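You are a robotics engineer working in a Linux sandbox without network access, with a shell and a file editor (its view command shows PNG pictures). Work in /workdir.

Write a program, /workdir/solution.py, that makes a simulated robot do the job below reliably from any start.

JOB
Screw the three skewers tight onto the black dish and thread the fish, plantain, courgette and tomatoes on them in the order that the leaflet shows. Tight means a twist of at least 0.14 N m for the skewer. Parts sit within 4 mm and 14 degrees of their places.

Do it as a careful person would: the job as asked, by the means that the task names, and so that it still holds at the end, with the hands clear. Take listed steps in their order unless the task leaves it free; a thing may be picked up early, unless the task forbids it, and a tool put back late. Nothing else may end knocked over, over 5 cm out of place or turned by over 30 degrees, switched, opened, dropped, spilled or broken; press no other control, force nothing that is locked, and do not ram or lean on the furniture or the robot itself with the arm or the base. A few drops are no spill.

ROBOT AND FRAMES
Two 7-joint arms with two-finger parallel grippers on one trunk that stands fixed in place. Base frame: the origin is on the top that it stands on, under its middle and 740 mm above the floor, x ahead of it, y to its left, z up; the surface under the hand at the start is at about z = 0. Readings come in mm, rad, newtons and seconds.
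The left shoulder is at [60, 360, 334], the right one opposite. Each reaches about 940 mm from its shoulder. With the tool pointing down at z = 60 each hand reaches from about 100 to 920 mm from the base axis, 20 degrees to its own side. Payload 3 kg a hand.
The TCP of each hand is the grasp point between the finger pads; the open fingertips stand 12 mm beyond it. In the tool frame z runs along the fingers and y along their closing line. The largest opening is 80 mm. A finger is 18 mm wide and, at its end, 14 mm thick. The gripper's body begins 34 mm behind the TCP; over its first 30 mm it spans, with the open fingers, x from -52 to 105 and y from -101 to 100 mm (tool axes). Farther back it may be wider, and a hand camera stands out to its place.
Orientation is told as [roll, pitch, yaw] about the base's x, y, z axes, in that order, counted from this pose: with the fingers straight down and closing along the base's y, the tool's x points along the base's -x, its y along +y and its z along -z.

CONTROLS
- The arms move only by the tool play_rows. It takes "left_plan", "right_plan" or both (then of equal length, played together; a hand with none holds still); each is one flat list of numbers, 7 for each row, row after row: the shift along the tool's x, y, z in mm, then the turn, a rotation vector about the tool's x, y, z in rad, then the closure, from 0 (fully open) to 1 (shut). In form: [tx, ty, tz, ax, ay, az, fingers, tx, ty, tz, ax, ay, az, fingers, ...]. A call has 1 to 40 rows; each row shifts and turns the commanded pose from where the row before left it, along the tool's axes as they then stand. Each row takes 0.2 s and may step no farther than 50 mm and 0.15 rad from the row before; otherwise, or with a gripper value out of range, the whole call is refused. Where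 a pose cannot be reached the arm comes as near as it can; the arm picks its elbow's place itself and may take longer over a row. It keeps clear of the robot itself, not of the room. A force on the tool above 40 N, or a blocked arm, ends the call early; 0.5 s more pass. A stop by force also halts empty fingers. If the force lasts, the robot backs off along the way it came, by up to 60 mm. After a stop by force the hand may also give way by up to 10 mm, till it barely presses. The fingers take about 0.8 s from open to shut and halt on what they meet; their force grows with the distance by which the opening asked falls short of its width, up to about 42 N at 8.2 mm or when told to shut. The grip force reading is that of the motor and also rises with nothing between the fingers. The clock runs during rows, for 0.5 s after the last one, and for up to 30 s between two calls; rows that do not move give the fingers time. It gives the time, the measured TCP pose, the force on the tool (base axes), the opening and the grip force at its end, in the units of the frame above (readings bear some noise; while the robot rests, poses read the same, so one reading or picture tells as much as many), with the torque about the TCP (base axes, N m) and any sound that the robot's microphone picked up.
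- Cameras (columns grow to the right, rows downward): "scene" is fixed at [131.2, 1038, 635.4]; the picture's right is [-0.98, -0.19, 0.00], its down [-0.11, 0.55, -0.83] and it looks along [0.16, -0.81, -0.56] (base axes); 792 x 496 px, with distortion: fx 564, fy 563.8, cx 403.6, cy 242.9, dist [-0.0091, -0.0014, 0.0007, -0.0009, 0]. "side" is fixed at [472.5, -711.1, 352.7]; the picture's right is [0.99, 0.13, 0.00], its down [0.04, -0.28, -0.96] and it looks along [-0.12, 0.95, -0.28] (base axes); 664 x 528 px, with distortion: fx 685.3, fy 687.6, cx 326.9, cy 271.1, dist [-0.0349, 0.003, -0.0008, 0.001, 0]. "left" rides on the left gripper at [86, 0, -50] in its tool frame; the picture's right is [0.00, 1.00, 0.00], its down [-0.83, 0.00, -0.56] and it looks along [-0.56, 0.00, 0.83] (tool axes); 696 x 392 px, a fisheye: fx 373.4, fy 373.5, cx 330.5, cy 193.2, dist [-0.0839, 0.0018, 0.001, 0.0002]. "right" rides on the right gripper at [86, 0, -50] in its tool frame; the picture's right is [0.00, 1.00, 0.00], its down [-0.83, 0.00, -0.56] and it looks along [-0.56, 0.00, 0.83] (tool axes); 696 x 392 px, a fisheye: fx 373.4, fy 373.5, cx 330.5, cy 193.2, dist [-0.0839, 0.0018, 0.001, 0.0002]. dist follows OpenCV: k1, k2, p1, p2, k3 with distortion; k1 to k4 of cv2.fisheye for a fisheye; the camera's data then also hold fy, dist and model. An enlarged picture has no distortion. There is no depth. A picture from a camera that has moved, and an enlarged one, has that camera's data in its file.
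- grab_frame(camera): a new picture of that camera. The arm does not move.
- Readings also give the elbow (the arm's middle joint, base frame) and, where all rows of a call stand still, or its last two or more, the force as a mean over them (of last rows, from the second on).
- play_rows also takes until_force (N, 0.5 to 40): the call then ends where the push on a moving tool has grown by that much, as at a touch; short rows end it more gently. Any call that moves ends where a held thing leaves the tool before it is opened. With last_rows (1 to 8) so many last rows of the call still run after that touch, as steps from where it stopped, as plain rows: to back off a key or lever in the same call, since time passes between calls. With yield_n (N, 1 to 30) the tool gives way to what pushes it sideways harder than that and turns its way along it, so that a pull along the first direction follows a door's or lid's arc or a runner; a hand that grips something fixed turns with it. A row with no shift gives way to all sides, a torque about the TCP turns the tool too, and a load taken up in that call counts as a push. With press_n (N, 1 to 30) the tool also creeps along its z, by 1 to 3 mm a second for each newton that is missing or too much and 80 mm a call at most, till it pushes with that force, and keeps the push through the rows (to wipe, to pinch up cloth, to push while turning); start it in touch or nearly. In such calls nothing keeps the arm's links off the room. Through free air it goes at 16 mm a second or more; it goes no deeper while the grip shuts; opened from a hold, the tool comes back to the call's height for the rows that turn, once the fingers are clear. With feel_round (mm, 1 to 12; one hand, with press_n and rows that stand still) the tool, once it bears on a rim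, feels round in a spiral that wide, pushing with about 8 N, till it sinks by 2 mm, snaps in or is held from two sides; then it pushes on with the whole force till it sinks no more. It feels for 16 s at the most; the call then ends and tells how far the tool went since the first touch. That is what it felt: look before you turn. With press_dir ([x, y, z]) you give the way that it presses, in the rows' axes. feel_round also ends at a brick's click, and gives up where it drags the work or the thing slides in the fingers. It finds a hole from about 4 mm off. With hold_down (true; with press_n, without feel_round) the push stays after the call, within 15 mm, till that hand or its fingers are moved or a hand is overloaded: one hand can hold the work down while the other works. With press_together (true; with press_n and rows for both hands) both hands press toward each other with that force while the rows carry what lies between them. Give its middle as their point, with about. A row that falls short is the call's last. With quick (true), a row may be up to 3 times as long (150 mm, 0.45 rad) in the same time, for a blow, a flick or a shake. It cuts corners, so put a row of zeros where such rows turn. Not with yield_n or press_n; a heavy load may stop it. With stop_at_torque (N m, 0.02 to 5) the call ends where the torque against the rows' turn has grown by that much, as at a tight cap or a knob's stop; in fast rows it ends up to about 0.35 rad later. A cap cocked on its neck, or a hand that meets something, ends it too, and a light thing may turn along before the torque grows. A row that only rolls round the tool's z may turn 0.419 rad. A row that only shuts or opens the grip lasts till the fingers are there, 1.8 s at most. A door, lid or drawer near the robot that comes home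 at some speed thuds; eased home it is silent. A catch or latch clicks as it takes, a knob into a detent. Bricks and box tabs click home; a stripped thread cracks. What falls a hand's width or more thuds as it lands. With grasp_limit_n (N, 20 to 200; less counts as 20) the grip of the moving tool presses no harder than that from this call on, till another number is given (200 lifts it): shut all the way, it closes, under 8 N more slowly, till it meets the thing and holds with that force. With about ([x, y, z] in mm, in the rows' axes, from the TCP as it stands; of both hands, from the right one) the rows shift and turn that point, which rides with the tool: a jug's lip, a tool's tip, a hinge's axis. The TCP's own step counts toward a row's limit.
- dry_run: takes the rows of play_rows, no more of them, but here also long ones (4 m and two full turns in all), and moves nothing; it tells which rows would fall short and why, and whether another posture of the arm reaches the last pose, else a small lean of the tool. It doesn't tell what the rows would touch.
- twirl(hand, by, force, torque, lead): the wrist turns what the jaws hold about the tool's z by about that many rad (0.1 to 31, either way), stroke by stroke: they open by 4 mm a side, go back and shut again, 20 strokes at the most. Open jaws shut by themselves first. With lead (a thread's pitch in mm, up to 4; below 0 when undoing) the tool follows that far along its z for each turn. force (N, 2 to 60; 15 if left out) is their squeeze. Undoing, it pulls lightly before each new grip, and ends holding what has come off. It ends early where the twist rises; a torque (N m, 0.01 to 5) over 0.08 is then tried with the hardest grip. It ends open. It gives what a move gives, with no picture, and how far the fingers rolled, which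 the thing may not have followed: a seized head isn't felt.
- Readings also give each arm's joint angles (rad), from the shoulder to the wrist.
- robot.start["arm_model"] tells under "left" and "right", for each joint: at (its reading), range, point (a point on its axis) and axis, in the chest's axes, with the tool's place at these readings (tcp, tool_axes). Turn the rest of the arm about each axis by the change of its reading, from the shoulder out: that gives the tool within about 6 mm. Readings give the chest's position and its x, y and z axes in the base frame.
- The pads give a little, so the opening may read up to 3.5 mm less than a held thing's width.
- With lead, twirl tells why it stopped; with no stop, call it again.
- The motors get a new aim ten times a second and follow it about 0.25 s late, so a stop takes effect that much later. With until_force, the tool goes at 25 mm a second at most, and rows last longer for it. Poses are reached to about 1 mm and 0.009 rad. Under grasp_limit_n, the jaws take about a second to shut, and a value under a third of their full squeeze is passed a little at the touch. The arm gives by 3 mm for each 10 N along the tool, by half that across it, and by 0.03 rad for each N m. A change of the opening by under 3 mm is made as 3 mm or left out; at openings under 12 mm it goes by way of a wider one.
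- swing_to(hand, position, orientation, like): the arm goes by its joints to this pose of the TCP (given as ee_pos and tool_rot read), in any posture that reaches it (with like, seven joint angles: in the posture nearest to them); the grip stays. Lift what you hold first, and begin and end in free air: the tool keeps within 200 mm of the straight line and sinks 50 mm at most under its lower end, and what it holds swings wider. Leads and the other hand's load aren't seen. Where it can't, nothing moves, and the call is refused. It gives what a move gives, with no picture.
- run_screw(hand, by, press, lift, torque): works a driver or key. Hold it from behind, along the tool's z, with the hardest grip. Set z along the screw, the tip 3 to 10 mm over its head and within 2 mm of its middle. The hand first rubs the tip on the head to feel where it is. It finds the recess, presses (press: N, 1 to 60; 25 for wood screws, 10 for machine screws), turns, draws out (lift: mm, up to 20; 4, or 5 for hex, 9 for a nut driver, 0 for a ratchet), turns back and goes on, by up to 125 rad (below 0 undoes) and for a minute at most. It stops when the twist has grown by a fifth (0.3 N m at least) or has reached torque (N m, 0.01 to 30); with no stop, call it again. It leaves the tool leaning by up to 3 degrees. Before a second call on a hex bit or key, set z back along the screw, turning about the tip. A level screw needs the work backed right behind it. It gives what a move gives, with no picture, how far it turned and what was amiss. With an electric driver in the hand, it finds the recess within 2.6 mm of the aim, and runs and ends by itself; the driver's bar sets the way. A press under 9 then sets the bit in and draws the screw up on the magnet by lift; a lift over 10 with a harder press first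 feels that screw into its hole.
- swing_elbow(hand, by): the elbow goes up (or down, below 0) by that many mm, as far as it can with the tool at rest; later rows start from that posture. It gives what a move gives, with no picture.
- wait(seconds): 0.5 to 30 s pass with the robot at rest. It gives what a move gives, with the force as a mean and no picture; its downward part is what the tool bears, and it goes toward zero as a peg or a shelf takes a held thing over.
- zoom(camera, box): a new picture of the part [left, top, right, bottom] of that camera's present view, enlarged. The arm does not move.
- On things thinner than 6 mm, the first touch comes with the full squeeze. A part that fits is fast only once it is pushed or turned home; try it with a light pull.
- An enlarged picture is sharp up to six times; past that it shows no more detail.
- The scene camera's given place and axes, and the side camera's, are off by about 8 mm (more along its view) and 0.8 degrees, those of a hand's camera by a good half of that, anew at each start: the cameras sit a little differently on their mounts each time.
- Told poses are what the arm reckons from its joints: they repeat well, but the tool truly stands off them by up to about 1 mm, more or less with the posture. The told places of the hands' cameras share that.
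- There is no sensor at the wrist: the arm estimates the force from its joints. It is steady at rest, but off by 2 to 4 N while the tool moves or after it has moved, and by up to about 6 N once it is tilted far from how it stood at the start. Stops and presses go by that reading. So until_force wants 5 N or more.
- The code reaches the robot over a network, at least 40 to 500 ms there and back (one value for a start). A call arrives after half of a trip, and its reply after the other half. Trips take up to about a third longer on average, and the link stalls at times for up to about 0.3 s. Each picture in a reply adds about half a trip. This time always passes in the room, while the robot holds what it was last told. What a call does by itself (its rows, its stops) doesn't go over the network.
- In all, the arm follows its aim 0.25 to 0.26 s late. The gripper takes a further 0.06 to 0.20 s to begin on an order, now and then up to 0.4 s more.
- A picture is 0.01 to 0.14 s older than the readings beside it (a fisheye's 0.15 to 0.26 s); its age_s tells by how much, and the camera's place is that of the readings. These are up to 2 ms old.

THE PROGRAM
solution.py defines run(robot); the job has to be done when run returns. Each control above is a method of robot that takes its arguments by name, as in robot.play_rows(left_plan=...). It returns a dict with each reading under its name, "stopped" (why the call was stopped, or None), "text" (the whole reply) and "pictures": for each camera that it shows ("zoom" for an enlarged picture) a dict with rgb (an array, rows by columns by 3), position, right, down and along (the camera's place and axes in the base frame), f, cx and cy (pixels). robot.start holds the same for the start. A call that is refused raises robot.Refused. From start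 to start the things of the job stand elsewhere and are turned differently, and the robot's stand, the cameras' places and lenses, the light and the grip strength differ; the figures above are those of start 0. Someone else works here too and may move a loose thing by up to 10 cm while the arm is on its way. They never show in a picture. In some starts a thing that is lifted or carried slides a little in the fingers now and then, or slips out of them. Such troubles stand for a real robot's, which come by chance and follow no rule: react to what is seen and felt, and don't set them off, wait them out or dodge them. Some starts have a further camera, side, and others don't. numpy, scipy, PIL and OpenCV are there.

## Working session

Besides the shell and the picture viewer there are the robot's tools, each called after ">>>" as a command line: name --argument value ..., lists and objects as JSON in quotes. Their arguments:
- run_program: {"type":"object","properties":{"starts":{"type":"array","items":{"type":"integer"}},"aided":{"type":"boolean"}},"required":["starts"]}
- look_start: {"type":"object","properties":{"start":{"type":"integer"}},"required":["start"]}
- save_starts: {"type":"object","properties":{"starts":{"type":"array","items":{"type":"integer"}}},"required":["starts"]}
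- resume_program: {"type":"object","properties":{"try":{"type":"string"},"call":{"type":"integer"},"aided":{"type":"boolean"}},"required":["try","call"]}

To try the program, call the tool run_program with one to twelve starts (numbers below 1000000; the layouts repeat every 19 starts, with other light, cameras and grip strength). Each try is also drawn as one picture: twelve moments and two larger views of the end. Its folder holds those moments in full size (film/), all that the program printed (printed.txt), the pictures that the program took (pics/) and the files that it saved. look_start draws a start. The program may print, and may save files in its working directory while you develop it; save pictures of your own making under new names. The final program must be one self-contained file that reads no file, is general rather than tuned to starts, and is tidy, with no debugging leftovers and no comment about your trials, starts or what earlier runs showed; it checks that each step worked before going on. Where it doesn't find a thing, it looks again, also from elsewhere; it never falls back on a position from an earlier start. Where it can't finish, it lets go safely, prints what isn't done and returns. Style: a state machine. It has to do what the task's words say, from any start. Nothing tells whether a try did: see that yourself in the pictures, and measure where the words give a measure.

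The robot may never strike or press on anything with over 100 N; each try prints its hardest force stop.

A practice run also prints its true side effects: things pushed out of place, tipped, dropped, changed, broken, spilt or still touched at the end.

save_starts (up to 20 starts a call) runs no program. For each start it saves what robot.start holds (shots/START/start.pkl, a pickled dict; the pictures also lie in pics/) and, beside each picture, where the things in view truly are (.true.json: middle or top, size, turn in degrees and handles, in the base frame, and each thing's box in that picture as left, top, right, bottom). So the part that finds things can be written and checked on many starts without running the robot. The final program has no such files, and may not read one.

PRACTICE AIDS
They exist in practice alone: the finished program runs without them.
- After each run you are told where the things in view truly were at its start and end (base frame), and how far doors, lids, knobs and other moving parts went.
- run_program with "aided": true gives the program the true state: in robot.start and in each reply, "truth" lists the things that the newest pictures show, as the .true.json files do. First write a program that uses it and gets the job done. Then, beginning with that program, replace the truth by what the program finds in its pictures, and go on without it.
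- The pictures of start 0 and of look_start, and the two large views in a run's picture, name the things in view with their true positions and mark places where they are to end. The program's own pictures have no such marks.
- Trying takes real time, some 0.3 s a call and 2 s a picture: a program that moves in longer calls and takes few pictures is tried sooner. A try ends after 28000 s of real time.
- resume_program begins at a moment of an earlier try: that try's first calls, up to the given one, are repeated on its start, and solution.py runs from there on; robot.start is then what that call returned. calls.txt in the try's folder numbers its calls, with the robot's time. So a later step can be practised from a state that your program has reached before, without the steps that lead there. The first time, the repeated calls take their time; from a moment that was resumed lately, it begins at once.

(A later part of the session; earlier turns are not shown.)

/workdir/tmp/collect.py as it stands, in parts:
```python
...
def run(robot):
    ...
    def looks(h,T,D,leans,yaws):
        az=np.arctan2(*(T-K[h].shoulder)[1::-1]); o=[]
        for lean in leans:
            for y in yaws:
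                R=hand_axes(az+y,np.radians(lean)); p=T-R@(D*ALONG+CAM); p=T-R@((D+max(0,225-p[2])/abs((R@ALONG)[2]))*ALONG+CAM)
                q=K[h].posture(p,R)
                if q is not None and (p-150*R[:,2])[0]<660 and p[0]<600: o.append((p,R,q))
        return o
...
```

View /workdir/runs/014_start20/film.png

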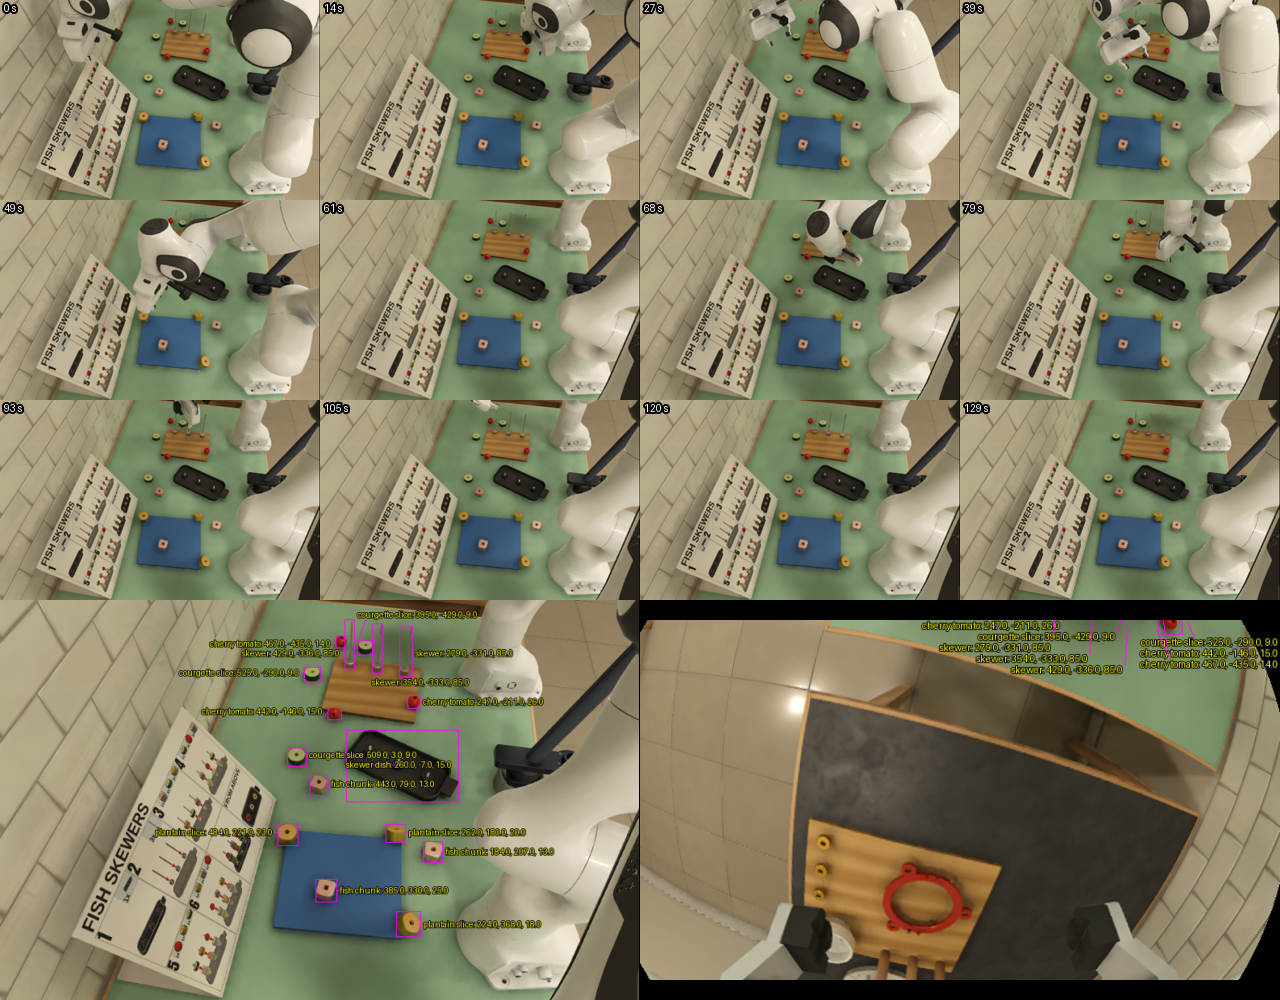

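```bash
cd /workdir; cat > tmp/data.py <<'EOF'
import sys; sys.path.insert(0,'/workdir/src')
import pickle,cv2,numpy as np,glob
from scipy.spatial.transform import Rotation
def load(run):
    d=pickle.load(open(run+'/data.pkl','rb'))
    for s in d['shots']:
        s['pic']['rgb']=cv2.imdecode(s['pic'].pop('png'),1)
        s['R']=Rotation.from_euler('xyz',s['rot']).as_matrix()@np.diag([-1.,1,-1])
    return d
EOF
python - <<'EOF'
import sys; sys.path.insert(0,'tmp')
from data import *
for r in ('runs/014_start20','runs/014_start21'):
    d=load(r)
    for s in d['shots']:
        if s['hand']=='right' and s['kind']!='zoom': print(s['tag'],s['p'],s['rot'],(s['R'].T@(np.array(s['pic']['position'])-s['p'])).round(1))
print({k:v for k,v in d['shots'][-1]['pic'].items() if k!='rgb'},d['shots'][-1]['pic']['rgb'].shape)
EOF
```

```text
survey [403.1, -479.5, 430.2] [0.003, 0.597, 0.005] [ 86.2   0.4 -50.6]
survey [403.2, -159.7, 429.7] [0.002, 0.588, 0.004] [ 86.4   0.3 -50.9]
dish [293.0, 25.7, 224.7] [0.0, 0.597, 1.026] [ 86.1   0.2 -50.8]
dish [237.5, -67.2, 225.4] [0.001, 0.087, 1.024] [ 85.8   0.  -51.2]
dish [308.8, -33.3, 224.7] [0.002, 0.174, 2.626] [ 86.2  -0.2 -51.2]
dish [307.2, -35.1, 224.8] [0.002, 0.592, -0.572] [ 86.6   0.6 -50.7]
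dish [233.9, 12.7, 224.7] [-0.002, 0.175, -0.576] [ 86.1   0.3 -50.9]
dish [347.5, 28.4, 224.9] [0.002, -0.004, -2.658] [ 86.2  -0.1 -50.9]
cherry tomato 442 -146 [479.3, -124.5, 224.5] [0.002, 0.597, 0.515] [ 86.6   0.2 -50.9]
cherry tomato 442 -146 [371.8, -185.0, 225.2] [0.002, 0.03, 0.515] [ 86.1   0.4 -51. ]
cherry tomato 247 -211 [280.4, -184.2, 224.9] [0.0, 0.591, 0.676] [ 86.3   0.5 -51.3]
cherry tomato 247 -211 [367.8, -114.2, 225.2] [-0.003, 1.08, 0.67] [ 86.6   0.4 -50.4]
courgette slice 525 -290 [568.2, -284.1, 225.4] [-0.002, 0.595, 0.15] [ 86.4   0.4 -50.8]
courgette slice 525 -290 [442.0, -302.4, 225.4] [-0.004, 0.031, 0.15] [ 86.4   0.5 -51. ]
skewer 279 -331 [321.7, -325.5, 225.0] [-0.002, 0.588, 0.129] [ 86.    0.6 -50.7]
skewer 279 -331 [431.4, -310.8, 225.0] [-0.005, 1.081, 0.127] [ 86.6   0.3 -50.5]
skewer 354 -333 [397.1, -329.4, 225.5] [0.005, 0.592, 0.092] [ 86.3   0.4 -50.6]
skewer 354 -333 [485.2, -319.2, 230.5] [0.003, 1.037, 0.091] [ 86.5   0.3 -50.6]
skewer 429 -336 [472.2, -333.5, 225.0] [0.0, 0.59, 0.066] [ 86.6   0.5 -50.7]
skewer 429 -336 [407.5, -404.7, 225.2] [0.004, 0.035, 1.269] [ 85.8   0.4 -50.8]
courgette slice 395 -429 [437.7, -437.9, 225.4] [0.0, 0.593, -0.206] [ 86.6   0.3 -50.7]
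courgette slice 395 -429 [349.8, -499.4, 225.2] [0.0, 0.031, 0.997] [ 86.    0.5 -51.1]
cherry tomato 467 -435 [509.4, -442.7, 225.2] [-0.002, 0.59, -0.183] [ 86.5   0.3 -50.8]
cherry tomato 467 -435 [387.2, -420.3, 225.1] [0.003, 0.032, -0.181] [ 86.    0.1 -51. ]
survey [403.1, -479.6, 429.8] [-0.003, 0.59, -0.005] [ 86.6  -0.1 -50.6]
survey [403.0, -159.8, 429.7] [0.001, 0.593, 0.0] [ 86.5   0.2 -51. ]
dish [386.0, -49.9, 224.9] [0.0, 0.597, 0.761] [ 86.5   0.3 -50.6]
dish [308.1, -124.3, 225.1] [0.0, 0.086, 0.759] [ 85.8   0.3 -50.9]
dish [386.0, -110.7, 225.0] [0.001, 0.176, 2.361] [ 86.   -0.1 -50.5]
dish [383.4, -112.3, 225.2] [0.0, 0.593, -0.84] [ 86.7   0.2 -50.4]
dish [325.5, -47.5, 224.8] [0.0, 0.174, -0.845] [ 86.6   0.1 -51. ]
dish [438.3, -61.5, 225.2] [0.0, -0.002, -2.925] [ 86.3  -0.4 -51.1]
plantain slice 228 -18 [247.1, 20.9, 225.0] [0.002, 0.59, 1.112] [ 86.5   0.2 -50.7]
plantain slice 228 -18 [284.0, -78.3, 224.6] [-0.002, 0.031, 2.313] [ 86.4   0.3 -51. ]
fish chunk 456 -81 [491.7, -55.9, 224.7] [0.0, 0.597, 0.611] [ 86.4   0.5 -50.8]
fish chunk 456 -81 [389.6, -127.8, 225.0] [0.0, 0.03, 0.614] [ 86.4   0.2 -50.7]
courgette slice 227 -103 [250.0, -67.0, 225.0] [0.002, 0.592, 0.995] [ 86.2  -0.3 -50.5]
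courgette slice 227 -103 [316.1, 34.8, 224.7] [-0.007, 1.079, 0.986] [ 86.4   0.4 -50.8]
plantain slice 526 -137 [565.2, -119.2, 225.3] [-0.002, 0.595, 0.449] [ 86.4   0.8 -50.7]
plantain slice 526 -137 [451.6, -172.7, 224.6] [0.0, 0.032, 0.449] [ 86.2   0.1 -50.7]
cherry tomato 503 -230 [544.5, -218.0, 225.2] [-0.002, 0.588, 0.29] [ 86.3   0.5 -50.6]
cherry tomato 503 -230 [425.4, -252.7, 225.2] [0.003, 0.037, 0.288] [ 86.3   0.3 -50.6]
cherry tomato 487 -375 [530.1, -376.8, 225.0] [0.005, 0.591, -0.035] [ 86.5   0.1 -50.6]
cherry tomato 487 -375 [413.7, -373.0, 225.1] [0.0, 0.04, -0.037] [ 86.4   0.3 -51. ]
courgette slice 186 -401 [342.3, -451.9, 224.8] [0.0, 1.081, -0.318] [ 86.6   0.6 -50.6]
skewer 285 -455 [325.1, -471.5, 225.0] [-0.002, 0.597, -0.399] [ 86.5   0.5 -50.7]
skewer 285 -455 [426.5, -515.0, 225.4] [0.007, 1.082, -0.391] [ 86.4   0.2 -50.4]
skewer 359 -467 [399.8, -481.4, 224.4] [0.0, 0.593, -0.344] [ 86.6   0.5 -50.9]
skewer 359 -467 [490.8, -518.4, 226.1] [0.0, 1.077, -0.346] [ 86.7   0.1 -50.6]
skewer 433 -479 [473.8, -492.1, 225.0] [-0.002, 0.593, -0.311] [ 86.3   0.  -50.9]
skewer 433 -479 [364.2, -457.0, 225.1] [-0.002, 0.033, -0.312] [ 86.   -0.1 -50.8]
cherry tomato 498 -488 [539.6, -500.3, 225.2] [0.0, 0.59, -0.286] [ 86.4  -0.1 -50.8]
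cherry tomato 498 -488 [420.2, -465.3, 224.9] [-0.003, 0.031, -0.286] [ 86.4   0.4 -50.7]
courgette slice 427 -544 [466.2, -563.8, 225.0] [-0.004, 0.592, -0.468] [ 86.8   0.2 -50.7]
courgette slice 427 -544 [351.5, -506.7, 224.3] [0.003, 0.033, -0.468] [ 86.4   0.1 -51. ]
{'position': array([ 276. , -468.6,  278.1]), 'right': array([0.4506, 0.8927, 0.0017]), 'down': array([ 0.7551, -0.3821,  0.5326]), 'along': array([ 0.4762, -0.2387, -0.8463]), 'f': 2407.8, 'cx': 351.1, 'cy': 355.9, 'age_s': 0.244} (696, 696, 3)
```

```bash
cd /workdir
cat > tmp/zm.py <<'EOF'
import sys; sys.path.insert(0,'/workdir/tmp')
from data import *
def sheet(ims,cols,w,out,labels=None):
    o=[]
    for i,im in enumerate(ims):
        im=cv2.resize(np.ascontiguousarray(im[:,:,::-1]),(w,int(w*im.shape[0]/im.shape[1])),interpolation=cv2.INTER_AREA)
        if labels: cv2.putText(im,labels[i],(2,11),0,0.38,(255,0,255),1)
        o.append(im)
    H=max(i.shape[0] for i in o); rows=(len(o)+cols-1)//cols
    S=np.zeros((rows*H,cols*w,3),np.uint8)
    for i,im in enumerate(o): S[i//cols*H:i//cols*H+im.shape[0],i%cols*w:(i%cols+1)*w]=im
    cv2.imwrite(out,S)
if __name__=='__main__':
    d=load(sys.argv[1]); z=[s for s in d['shots'] if s['kind']=='zoom' and s['tag']!='dish']
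    sheet([s['pic']['rgb'] for s in z],6,250,'/workdir/tmp/a.png',[s['tag'] for s in z])
EOF
python tmp/zm.py runs/014_start20
```

```text
(no output)
```

View /workdir/tmp/a.png

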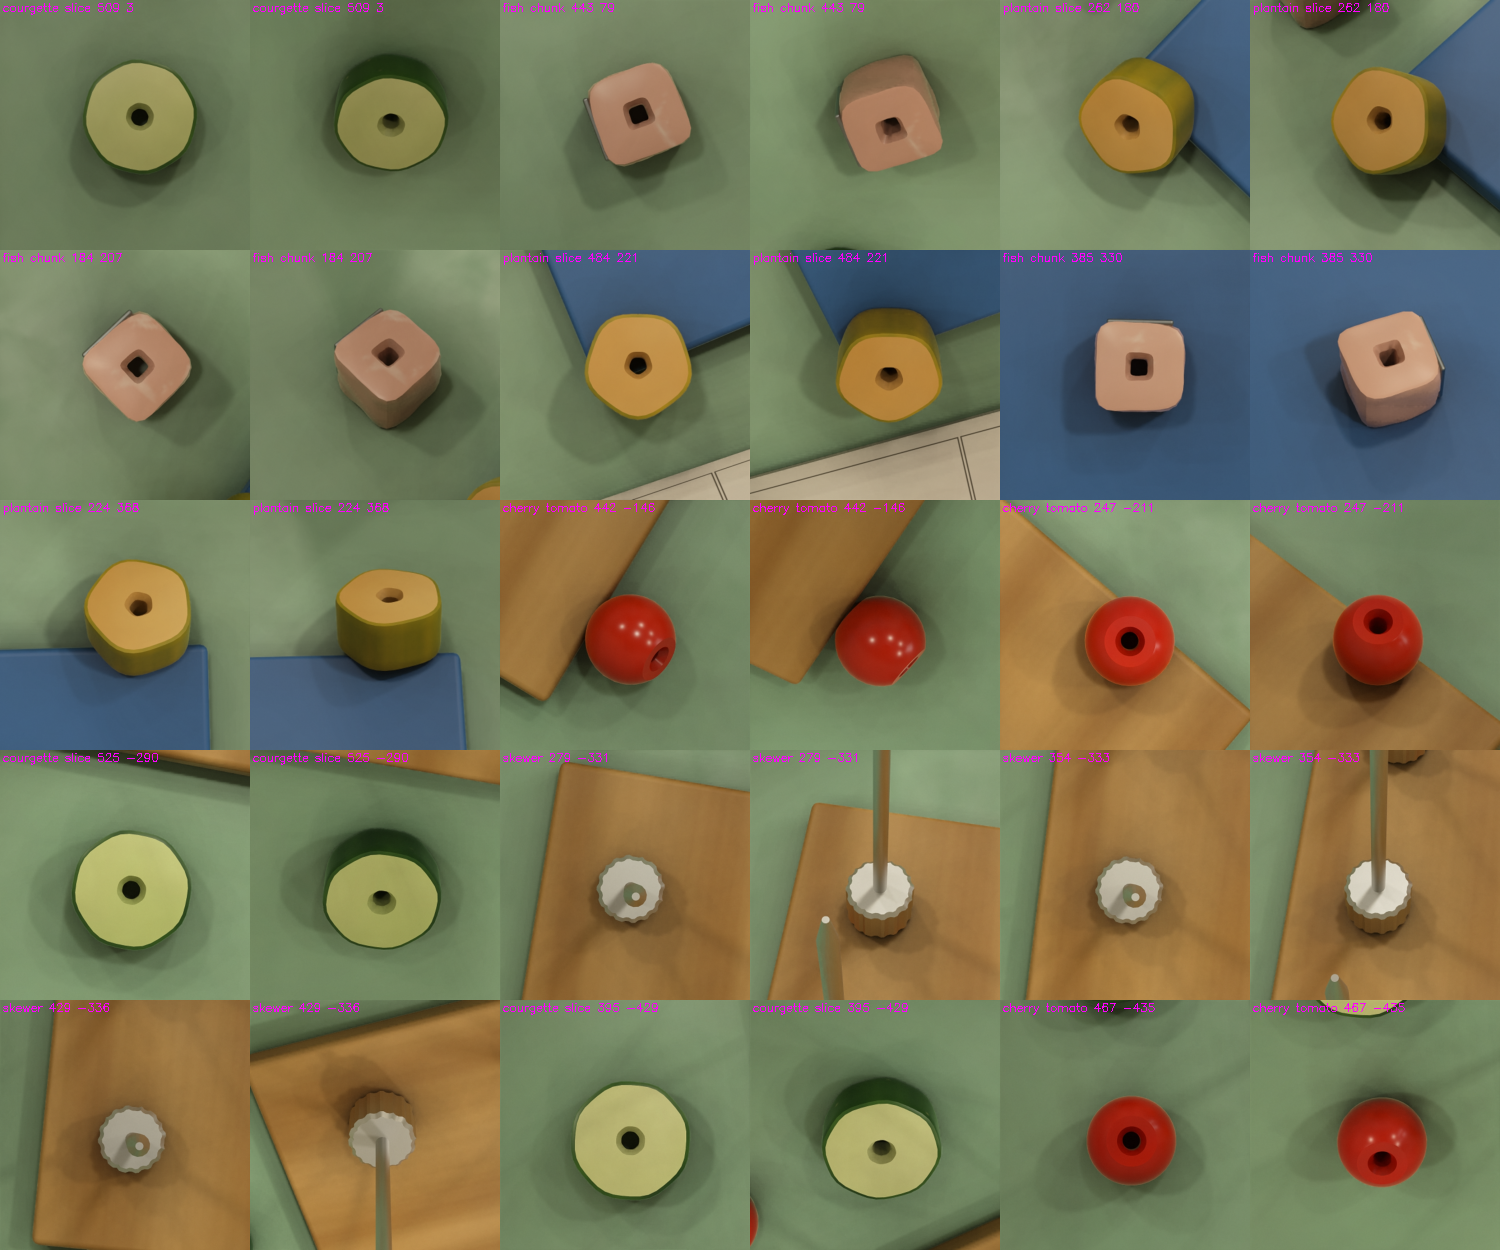

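```bash
cd /workdir; sed -i 's/(p-150\*R\[:,2\])\[0\]<660 and p\[0\]<600/(p-270*R[:,2])[0]<690 and p[0]<600/' tmp/collect.py; grep -n "270\*R" tmp/collect.py; cp tmp/collect.py solution.py
```

```text
44:                if q is not None and (p-270*R[:,2])[0]<690 and p[0]<600: o.append((p,R,q))
```

>>> run_program --starts '[22,26,27,30,32,36,37,38]' --aided true

```text
start 22: the program ran to its end; ended at 108 s after 123 calls; force stops 0; side effects: none; picture: runs/015_start22/film.png
truly, at the start (base frame, mm): skewer dish middle [233.0, -106.0, 15.0], turned -89.0 degrees; plantain slice middle [370.0, 160.0, 23.0], turned -148.0 degrees; fish chunk middle [491.0, 10.0, 13.0], turned 55.0 degrees; courgette slice middle [431.0, -182.0, 15.0], turned 179.0 degrees; cherry tomato middle [194.0, -394.0, 14.0], turned -76.0 degrees; courgette slice middle [449.0, -75.0, 9.0], turned -37.0 degrees; cherry tomato middle [522.0, -468.0, 14.0], turned 45.0 degrees; plantain slice middle [316.0, 300.0, 11.0], turned -52.0 degrees; fish chunk middle [180.0, 57.0, 17.0], turned 175.0 degrees; fish chunk middle [145.0, 223.0, 13.0], turned 128.0 degrees; courgette slice middle [575.0, -293.0, 16.0], turned -169.0 degrees; cherry tomato middle [522.0, -142.0, 14.0], turned -86.0 degrees; plantain slice middle [225.0, 317.0, 11.0], turned -115.0 degrees; skewer middle [374.0, -384.0, 85.0], turned -84.0 degrees; skewer middle [449.0, -376.0, 85.0], turned -84.0 degrees; skewer middle [524.0, -368.0, 85.0], turned -84.0 degrees
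truly, at the end (base frame, mm): skewer dish middle [233.0, -106.0, 15.0], turned -89.0 degrees; plantain slice middle [370.0, 160.0, 23.0], turned -148.0 degrees; fish chunk middle [491.0, 10.0, 13.0], turned 55.0 degrees; courgette slice middle [431.0, -182.0, 15.0], turned 179.0 degrees; cherry tomato middle [194.0, -394.0, 14.0], turned -76.0 degrees; courgette slice middle [449.0, -75.0, 9.0], turned -37.0 degrees; cherry tomato middle [522.0, -468.0, 14.0], turned 45.0 degrees; plantain slice middle [316.0, 300.0, 11.0], turned -52.0 degrees; fish chunk middle [180.0, 57.0, 17.0], turned 175.0 degrees; fish chunk middle [145.0, 223.0, 13.0], turned 128.0 degrees; courgette slice middle [575.0, -293.0, 16.0], turned -169.0 degrees; cherry tomato middle [522.0, -142.0, 14.0], turned -86.0 degrees; plantain slice middle [225.0, 317.0, 11.0], turned -115.0 degrees; skewer middle [374.0, -384.0, 85.0], turned -84.0 degrees; skewer middle [449.0, -376.0, 85.0], turned -84.0 degrees; skewer middle [524.0, -368.0, 85.0], turned -84.0 degrees
refused left [239. -91. 225.] [ 0.    1.08 -1.19] it found no way there; nothing moved
no look courgette slice 575 -293
no look cherry tomato 194 -394
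78 pictures; time 108.0

start 26: the program ran to its end; ended at 126 s after 129 calls; force stops 0; side effects: none; picture: runs/015_start26/film.png
truly, at the start (base frame, mm): skewer dish middle [314.0, -216.0, 15.0], turned -87.0 degrees; plantain slice middle [185.0, -299.0, 11.0], turned 158.0 degrees; fish chunk middle [437.0, -156.0, 13.0], turned -111.0 degrees; courgette slice middle [526.0, -420.0, 9.0], turned -44.0 degrees; cherry tomato middle [513.0, -560.0, 14.0], turned 45.0 degrees; courgette slice middle [491.0, -331.0, 9.0], turned -87.0 degrees; cherry tomato middle [185.0, -528.0, 14.0], turned -178.0 degrees; plantain slice middle [452.0, -236.0, 11.0], turned 176.0 degrees; fish chunk middle [153.0, -55.0, 18.0], turned -108.0 degrees; fish chunk middle [155.0, 75.0, 25.0], turned -68.0 degrees; courgette slice middle [289.0, -608.0, 9.0], turned -128.0 degrees; cherry tomato middle [511.0, -172.0, 14.0], turned -128.0 degrees; plantain slice middle [454.0, 202.0, 11.0], turned 126.0 degrees; skewer middle [280.0, -545.0, 85.0], turned -90.0 degrees; skewer middle [355.0, -545.0, 85.0], turned -90.0 degrees; skewer middle [430.0, -545.0, 85.0], turned -90.0 degrees
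truly, at the end (base frame, mm): skewer dish middle [314.0, -216.0, 15.0], turned -87.0 degrees; plantain slice middle [185.0, -299.0, 11.0], turned 158.0 degrees; fish chunk middle [437.0, -156.0, 13.0], turned -111.0 degrees; courgette slice middle [526.0, -420.0, 9.0], turned -44.0 degrees; cherry tomato middle [513.0, -560.0, 14.0], turned 45.0 degrees; courgette slice middle [491.0, -331.0, 9.0], turned -87.0 degrees; cherry tomato middle [185.0, -528.0, 14.0], turned -178.0 degrees; plantain slice middle [452.0, -236.0, 11.0], turned 176.0 degrees; fish chunk middle [153.0, -55.0, 18.0], turned -108.0 degrees; fish chunk middle [155.0, 75.0, 25.0], turned -68.0 degrees; courgette slice middle [289.0, -608.0, 9.0], turned -128.0 degrees; cherry tomato middle [511.0, -172.0, 14.0], turned -128.0 degrees; plantain slice middle [454.0, 202.0, 11.0], turned 126.0 degrees; skewer middle [280.0, -545.0, 85.0], turned -90.0 degrees; skewer middle [355.0, -545.0, 85.0], turned -90.0 degrees; skewer middle [430.0, -545.0, 85.0], turned -90.0 degrees
refused left [ 273. -221.  225.] [ 0.    0.59 -2.75] it found no way there; nothing moved
refused left [204. -72. 225.] [ 0.    1.08 -1.25] it found no way there; nothing moved
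refused right [199.  97. 225.] [-0.    1.08  1.27] it found no way there; nothing moved
refused right [ 28.  43. 225.] [0.   1.08 2.47] it found no way there; nothing moved
80 pictures; time 125.9

start 27: the program ran to its end; ended at 128 s after 131 calls; force stops 0; side effects: none; picture: runs/015_start27/film.png
truly, at the start (base frame, mm): skewer dish middle [362.0, -108.0, 15.0], turned -84.0 degrees; plantain slice middle [197.0, 13.0, 11.0], turned 159.0 degrees; fish chunk middle [166.0, 286.0, 13.0], turned -40.0 degrees; courgette slice middle [418.0, -515.0, 9.0], turned 65.0 degrees; cherry tomato middle [311.0, -368.0, 26.0], turned -125.0 degrees; courgette slice middle [193.0, -447.0, 9.0], turned 138.0 degrees; cherry tomato middle [503.0, -448.0, 14.0], turned 64.0 degrees; plantain slice middle [389.0, 141.0, 23.0], turned -166.0 degrees; fish chunk middle [274.0, 126.0, 25.0], turned 3.0 degrees; fish chunk middle [402.0, 296.0, 25.0], turned -39.0 degrees; courgette slice middle [479.0, -207.0, 9.0], turned 174.0 degrees; cherry tomato middle [182.0, -353.0, 14.0], turned -61.0 degrees; plantain slice middle [181.0, 164.0, 11.0], turned 131.0 degrees; skewer middle [280.0, -445.0, 85.0], turned -90.0 degrees; skewer middle [355.0, -445.0, 85.0], turned -90.0 degrees; skewer middle [430.0, -445.0, 85.0], turned -90.0 degrees
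truly, at the end (base frame, mm): skewer dish middle [362.0, -108.0, 15.0], turned -84.0 degrees; plantain slice middle [197.0, 13.0, 11.0], turned 159.0 degrees; fish chunk middle [166.0, 286.0, 13.0], turned -40.0 degrees; courgette slice middle [418.0, -515.0, 9.0], turned 65.0 degrees; cherry tomato middle [311.0, -368.0, 26.0], turned -125.0 degrees; courgette slice middle [193.0, -447.0, 9.0], turned 138.0 degrees; cherry tomato middle [503.0, -448.0, 14.0], turned 64.0 degrees; plantain slice middle [389.0, 141.0, 23.0], turned -166.0 degrees; fish chunk middle [274.0, 126.0, 25.0], turned 3.0 degrees; fish chunk middle [402.0, 296.0, 25.0], turned -39.0 degrees; courgette slice middle [479.0, -207.0, 9.0], turned 174.0 degrees; cherry tomato middle [182.0, -353.0, 14.0], turned -61.0 degrees; plantain slice middle [181.0, 164.0, 11.0], turned 131.0 degrees; skewer middle [280.0, -445.0, 85.0], turned -90.0 degrees; skewer middle [355.0, -445.0, 85.0], turned -90.0 degrees; skewer middle [430.0, -445.0, 85.0], turned -90.0 degrees
no look fish chunk 166 286
no look cherry tomato 182 -353
84 pictures; time 127.7

start 30: the program ran to its end; ended at 127 s after 137 calls; force stops 0; side effects: none; picture: runs/015_start30/film.png
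truly, at the start (base frame, mm): skewer dish middle [327.0, -14.0, 15.0], turned -85.0 degrees; plantain slice middle [192.0, -64.0, 11.0], turned 29.0 degrees; fish chunk middle [335.0, 257.0, 25.0], turned -30.0 degrees; courgette slice middle [327.0, -242.0, 21.0], turned 84.0 degrees; cherry tomato middle [193.0, -163.0, 14.0], turned 0.0 degrees; courgette slice middle [186.0, -252.0, 9.0], turned -61.0 degrees; cherry tomato middle [521.0, -238.0, 14.0], turned -39.0 degrees; plantain slice middle [187.0, 33.0, 11.0], turned -147.0 degrees; fish chunk middle [218.0, 382.0, 13.0], turned 29.0 degrees; fish chunk middle [342.0, 394.0, 13.0], turned 5.0 degrees; courgette slice middle [210.0, -403.0, 9.0], turned -2.0 degrees; cherry tomato middle [489.0, -102.0, 14.0], turned 118.0 degrees; plantain slice middle [491.0, 162.0, 17.0], turned 53.0 degrees; skewer middle [269.0, -351.0, 85.0], turned -86.0 degrees; skewer middle [344.0, -346.0, 85.0], turned -86.0 degrees; skewer middle [419.0, -341.0, 85.0], turned -86.0 degrees
truly, at the end (base frame, mm): skewer dish middle [327.0, -14.0, 15.0], turned -85.0 degrees; plantain slice middle [192.0, -64.0, 11.0], turned 29.0 degrees; fish chunk middle [335.0, 257.0, 25.0], turned -30.0 degrees; courgette slice middle [327.0, -242.0, 21.0], turned 84.0 degrees; cherry tomato middle [193.0, -163.0, 14.0], turned 0.0 degrees; courgette slice middle [186.0, -252.0, 9.0], turned -61.0 degrees; cherry tomato middle [521.0, -238.0, 14.0], turned -39.0 degrees; plantain slice middle [187.0, 33.0, 11.0], turned -147.0 degrees; fish chunk middle [218.0, 382.0, 13.0], turned 29.0 degrees; fish chunk middle [342.0, 394.0, 13.0], turned 5.0 degrees; courgette slice middle [210.0, -403.0, 9.0], turned -2.0 degrees; cherry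 tomato middle [489.0, -102.0, 14.0], turned 118.0 degrees; plantain slice middle [491.0, 162.0, 17.0], turned 53.0 degrees; skewer middle [269.0, -351.0, 85.0], turned -86.0 degrees; skewer middle [344.0, -346.0, 85.0], turned -86.0 degrees; skewer middle [419.0, -341.0, 85.0], turned -86.0 degrees
88 pictures; time 126.9

start 32: the program ran to its end; ended at 165 s after 128 calls; force stops 0; side effects: none; picture: runs/015_start32/film.png
truly, at the start (base frame, mm): skewer dish middle [335.0, 188.0, 15.0], turned -90.0 degrees; plantain slice middle [222.0, 345.0, 11.0], turned -75.0 degrees; fish chunk middle [225.0, 266.0, 13.0], turned 64.0 degrees; courgette slice middle [371.0, -35.0, 21.0], turned 136.0 degrees; cherry tomato middle [524.0, 79.0, 14.0], turned 117.0 degrees; courgette slice middle [361.0, -207.0, 9.0], turned 90.0 degrees; cherry tomato middle [190.0, -21.0, 14.0], turned -114.0 degrees; plantain slice middle [187.0, 417.0, 11.0], turned 112.0 degrees; fish chunk middle [422.0, 353.0, 18.0], turned -168.0 degrees; fish chunk middle [494.0, 502.0, 19.0], turned 7.0 degrees; courgette slice middle [448.0, 285.0, 9.0], turned 139.0 degrees; cherry tomato middle [185.0, -165.0, 14.0], turned 172.0 degrees; plantain slice middle [203.0, 567.0, 11.0], turned 116.0 degrees; skewer middle [280.0, -145.0, 85.0], turned -90.0 degrees; skewer middle [355.0, -145.0, 85.0], turned -90.0 degrees; skewer middle [430.0, -145.0, 85.0], turned -90.0 degrees
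truly, at the end (base frame, mm): skewer dish middle [335.0, 188.0, 15.0], turned -90.0 degrees; plantain slice middle [222.0, 345.0, 11.0], turned -75.0 degrees; fish chunk middle [225.0, 266.0, 13.0], turned 64.0 degrees; courgette slice middle [371.0, -35.0, 21.0], turned 136.0 degrees; cherry tomato middle [524.0, 79.0, 14.0], turned 117.0 degrees; courgette slice middle [361.0, -207.0, 9.0], turned 90.0 degrees; cherry tomato middle [190.0, -21.0, 14.0], turned -114.0 degrees; plantain slice middle [187.0, 417.0, 11.0], turned 112.0 degrees; fish chunk middle [422.0, 353.0, 18.0], turned -168.0 degrees; fish chunk middle [494.0, 502.0, 19.0], turned 7.0 degrees; courgette slice middle [448.0, 285.0, 9.0], turned 139.0 degrees; cherry tomato middle [185.0, -165.0, 14.0], turned 172.0 degrees; plantain slice middle [203.0, 567.0, 11.0], turned 116.0 degrees; skewer middle [280.0, -145.0, 85.0], turned -90.0 degrees; skewer middle [355.0, -145.0, 85.0], turned -90.0 degrees; skewer middle [430.0, -145.0, 85.0], turned -90.0 degrees
82 pictures; time 164.4

start 36: the program ran to its end; ended at 133 s after 126 calls; force stops 0; side effects: none; picture: runs/015_start36/film.png
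truly, at the start (base frame, mm): skewer dish middle [335.0, -212.0, 15.0], turned -90.0 degrees; plantain slice middle [161.0, 11.0, 23.0], turned -147.0 degrees; fish chunk middle [126.0, 170.0, 25.0], turned 149.0 degrees; courgette slice middle [473.0, -622.0, 9.0], turned 63.0 degrees; cherry tomato middle [177.0, -204.0, 14.0], turned 134.0 degrees; courgette slice middle [400.0, -631.0, 9.0], turned 146.0 degrees; cherry tomato middle [238.0, -244.0, 14.0], turned 176.0 degrees; plantain slice middle [378.0, 96.0, 18.0], turned -88.0 degrees; fish chunk middle [443.0, -97.0, 13.0], turned -110.0 degrees; fish chunk middle [260.0, 223.0, 19.0], turned 152.0 degrees; courgette slice middle [154.0, -569.0, 16.0], turned 99.0 degrees; cherry tomato middle [516.0, -206.0, 14.0], turned -72.0 degrees; plantain slice middle [439.0, -169.0, 11.0], turned -63.0 degrees; skewer middle [213.0, -538.0, 85.0], turned -89.0 degrees; skewer middle [288.0, -537.0, 85.0], turned -89.0 degrees; skewer middle [363.0, -537.0, 85.0], turned -89.0 degrees
truly, at the end (base frame, mm): skewer dish middle [335.0, -212.0, 15.0], turned -90.0 degrees; plantain slice middle [161.0, 11.0, 23.0], turned -147.0 degrees; fish chunk middle [126.0, 170.0, 25.0], turned 149.0 degrees; courgette slice middle [473.0, -622.0, 9.0], turned 63.0 degrees; cherry tomato middle [177.0, -204.0, 14.0], turned 134.0 degrees; courgette slice middle [400.0, -631.0, 9.0], turned 146.0 degrees; cherry tomato middle [238.0, -244.0, 14.0], turned 176.0 degrees; plantain slice middle [378.0, 96.0, 18.0], turned -88.0 degrees; fish chunk middle [443.0, -97.0, 13.0], turned -110.0 degrees; fish chunk middle [260.0, 223.0, 19.0], turned 152.0 degrees; courgette slice middle [154.0, -569.0, 16.0], turned 99.0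 degrees; cherry tomato middle [516.0, -206.0, 14.0], turned -72.0 degrees; plantain slice middle [439.0, -169.0, 11.0], turned -63.0 degrees; skewer middle [213.0, -538.0, 85.0], turned -89.0 degrees; skewer middle [288.0, -537.0, 85.0], turned -89.0 degrees; skewer middle [363.0, -537.0, 85.0], turned -89.0 degrees
refused left [ 296. -218.  225.] [ 0.    0.59 -2.71] it found no way there; nothing moved
80 pictures; time 133.0

start 37: the program ran to its end; ended at 123 s after 131 calls; force stops 0; side effects: none; picture: runs/015_start37/film.png
truly, at the start (base frame, mm): skewer dish middle [325.0, 82.0, 15.0], turned 2.0 degrees; plantain slice middle [251.0, 294.0, 18.0], turned -81.0 degrees; fish chunk middle [194.0, 347.0, 13.0], turned -104.0 degrees; courgette slice middle [193.0, -63.0, 9.0], turned -37.0 degrees; cherry tomato middle [198.0, -207.0, 14.0], turned 11.0 degrees; courgette slice middle [354.0, -37.0, 21.0], turned 127.0 degrees; cherry tomato middle [592.0, -169.0, 14.0], turned -63.0 degrees; plantain slice middle [306.0, 218.0, 11.0], turned 145.0 degrees; fish chunk middle [268.0, 437.0, 25.0], turned 110.0 degrees; fish chunk middle [493.0, 287.0, 17.0], turned -3.0 degrees; courgette slice middle [413.0, -333.0, 9.0], turned 1.0 degrees; cherry tomato middle [508.0, -306.0, 14.0], turned 58.0 degrees; plantain slice middle [336.0, 501.0, 23.0], turned 102.0 degrees; skewer middle [341.0, -212.0, 85.0], turned -89.0 degrees; skewer middle [416.0, -210.0, 85.0], turned -89.0 degrees; skewer middle [491.0, -209.0, 85.0], turned -89.0 degrees
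truly, at the end (base frame, mm): skewer dish middle [325.0, 82.0, 15.0], turned 2.0 degrees; plantain slice middle [251.0, 294.0, 18.0], turned -81.0 degrees; fish chunk middle [194.0, 347.0, 13.0], turned -104.0 degrees; courgette slice middle [193.0, -63.0, 9.0], turned -37.0 degrees; cherry tomato middle [198.0, -207.0, 14.0], turned 11.0 degrees; courgette slice middle [354.0, -37.0, 21.0], turned 127.0 degrees; cherry tomato middle [592.0, -169.0, 14.0], turned -63.0 degrees; plantain slice middle [306.0, 218.0, 11.0], turned 145.0 degrees; fish chunk middle [268.0, 437.0, 25.0], turned 110.0 degrees; fish chunk middle [493.0, 287.0, 17.0], turned -3.0 degrees; courgette slice middle [413.0, -333.0, 9.0], turned 1.0 degrees; cherry tomato middle [508.0, -306.0, 14.0], turned 58.0 degrees; plantain slice middle [336.0, 501.0, 23.0], turned 102.0 degrees; skewer middle [341.0, -212.0, 85.0], turned -89.0 degrees; skewer middle [416.0, -210.0, 85.0], turned -89.0 degrees; skewer middle [491.0, -209.0, 85.0], turned -89.0 degrees
no look fish chunk 194 347
no look cherry tomato 592 -169
84 pictures; time 122.5

start 38: the program ran to its end; ended at 126 s after 131 calls; force stops 0; side effects: none; picture: runs/015_start38/film.png
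truly, at the start (base frame, mm): skewer dish middle [351.0, 189.0, 15.0], turned -87.0 degrees; plantain slice middle [210.0, 182.0, 11.0], turned -20.0 degrees; fish chunk middle [332.0, 566.0, 25.0], turned -36.0 degrees; courgette slice middle [547.0, -142.0, 9.0], turned 56.0 degrees; cherry tomato middle [177.0, -16.0, 14.0], turned -35.0 degrees; courgette slice middle [250.0, -138.0, 9.0], turned 88.0 degrees; cherry tomato middle [476.0, 126.0, 14.0], turned -15.0 degrees; plantain slice middle [180.0, 246.0, 11.0], turned 16.0 degrees; fish chunk middle [225.0, 442.0, 25.0], turned -53.0 degrees; fish chunk middle [210.0, 583.0, 25.0], turned -78.0 degrees; courgette slice middle [516.0, 60.0, 9.0], turned 60.0 degrees; cherry tomato middle [455.0, 185.0, 14.0], turned 117.0 degrees; plantain slice middle [388.0, 398.0, 23.0], turned -11.0 degrees; skewer middle [321.0, -184.0, 85.0], turned -85.0 degrees; skewer middle [396.0, -178.0, 85.0], turned -85.0 degrees; skewer middle [471.0, -172.0, 85.0], turned -85.0 degrees
truly, at the end (base frame, mm): skewer dish middle [351.0, 189.0, 15.0], turned -87.0 degrees; plantain slice middle [210.0, 182.0, 11.0], turned -20.0 degrees; fish chunk middle [332.0, 566.0, 25.0], turned -36.0 degrees; courgette slice middle [547.0, -142.0, 9.0], turned 56.0 degrees; cherry tomato middle [177.0, -16.0, 14.0], turned -35.0 degrees; courgette slice middle [250.0, -138.0, 9.0], turned 88.0 degrees; cherry tomato middle [476.0, 126.0, 14.0], turned -15.0 degrees; plantain slice middle [180.0, 246.0, 11.0], turned 16.0 degrees; fish chunk middle [225.0, 442.0, 25.0], turned -53.0 degrees; fish chunk middle [210.0, 583.0, 25.0], turned -78.0 degrees; courgette slice middle [516.0, 60.0, 9.0], turned 60.0 degrees; cherry tomato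 middle [455.0, 185.0, 14.0], turned 117.0 degrees; plantain slice middle [388.0, 398.0, 23.0], turned -11.0 degrees; skewer middle [321.0, -184.0, 85.0], turned -85.0 degrees; skewer middle [396.0, -178.0, 85.0], turned -85.0 degrees; skewer middle [471.0, -172.0, 85.0], turned -85.0 degrees
84 pictures; time 125.5
```

```bash
cd /workdir; python - <<'EOF'
import sys; sys.path.insert(0,'tmp')
from zm import *
ims=[];lab=[]
for r in sorted(glob.glob('runs/01[45]_*')):
    d=load(r); s=[s for s in d['shots'] if s['tag']=='survey']
    for k in (1,3): ims.append(s[k]['pic']['rgb']); lab.append(r[-7:]+s[k]['hand'])
sheet(ims,4,420,'tmp/a.png',lab)
EOF
```

```text
(no output)
```

View /workdir/tmp/a.png

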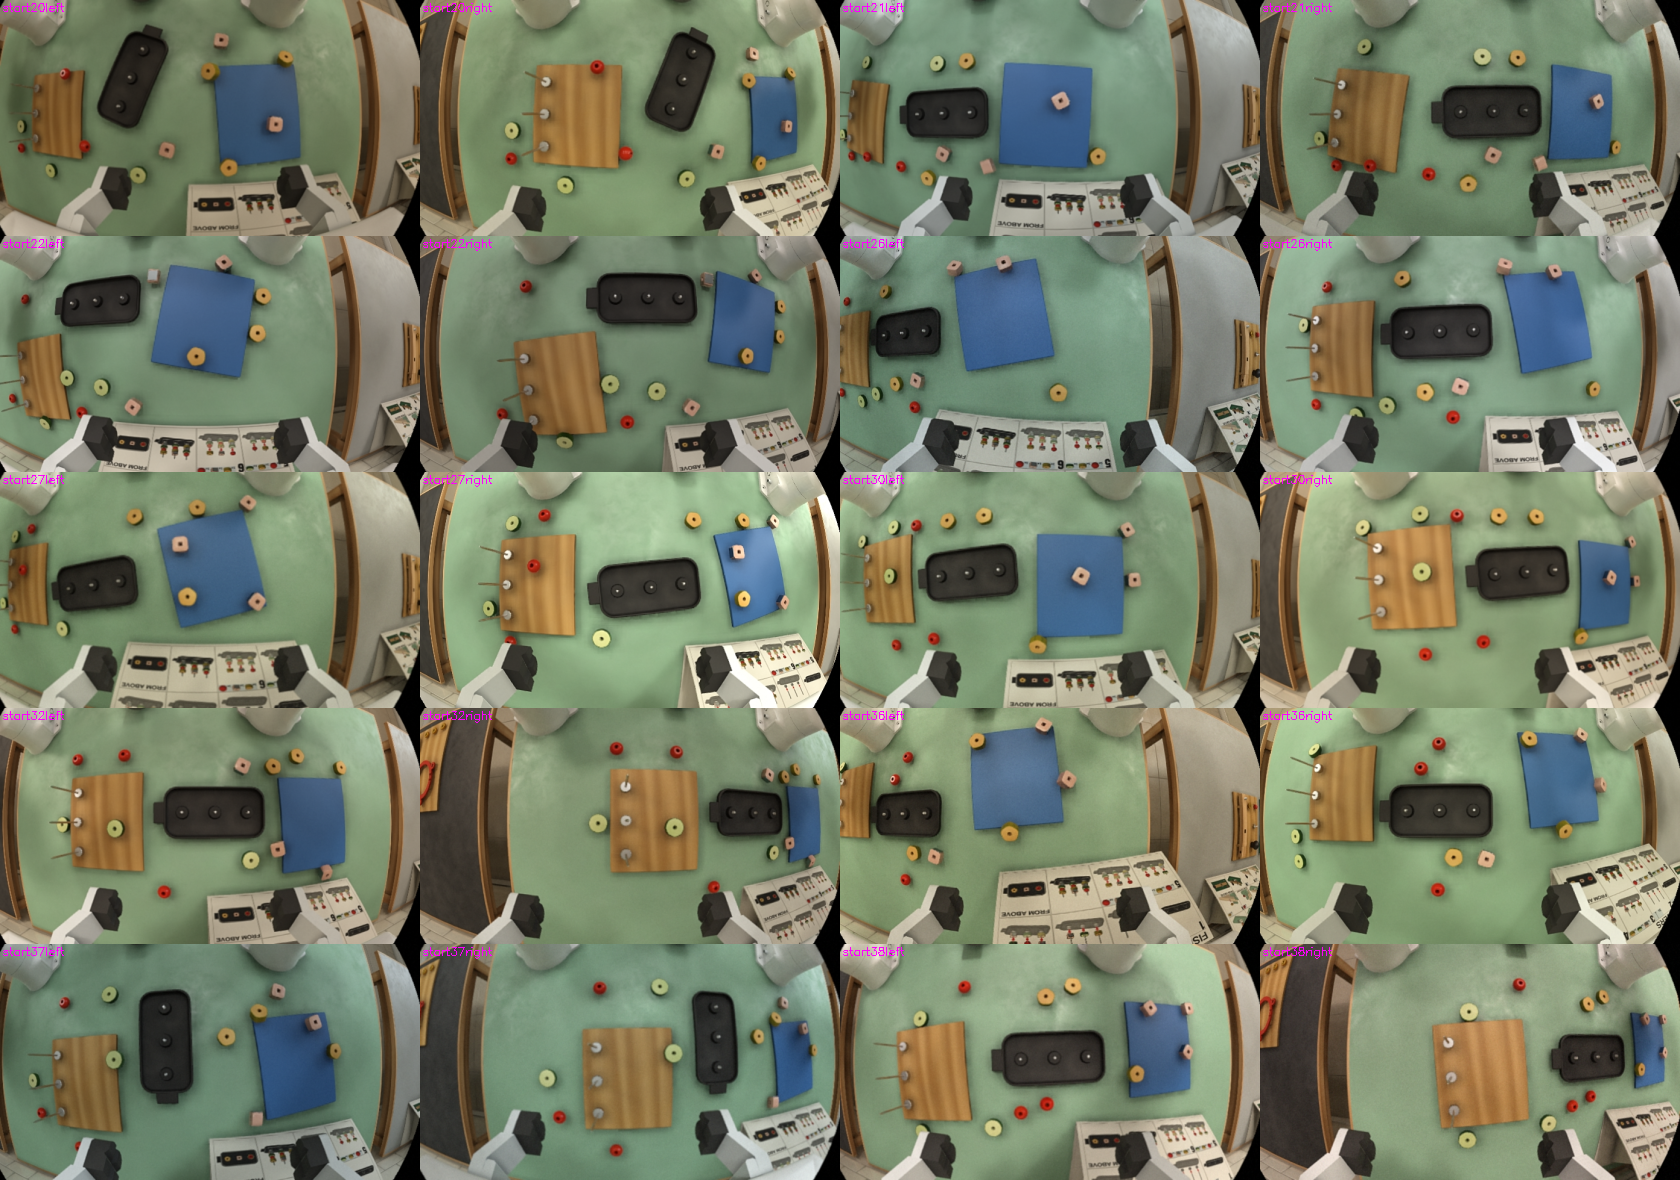

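```bash
cd /workdir; python - <<'EOF'
import sys; sys.path.insert(0,'tmp')
from zm import *
d=load('runs/015_start27'); s=[s for s in d['shots'] if s['tag']=='dish']
print(len(s))
sheet([s[k]['pic']['rgb'] for k in (0,2,4,1,3,5)],3,560,'tmp/a.png')
EOF
```

```text
24
```

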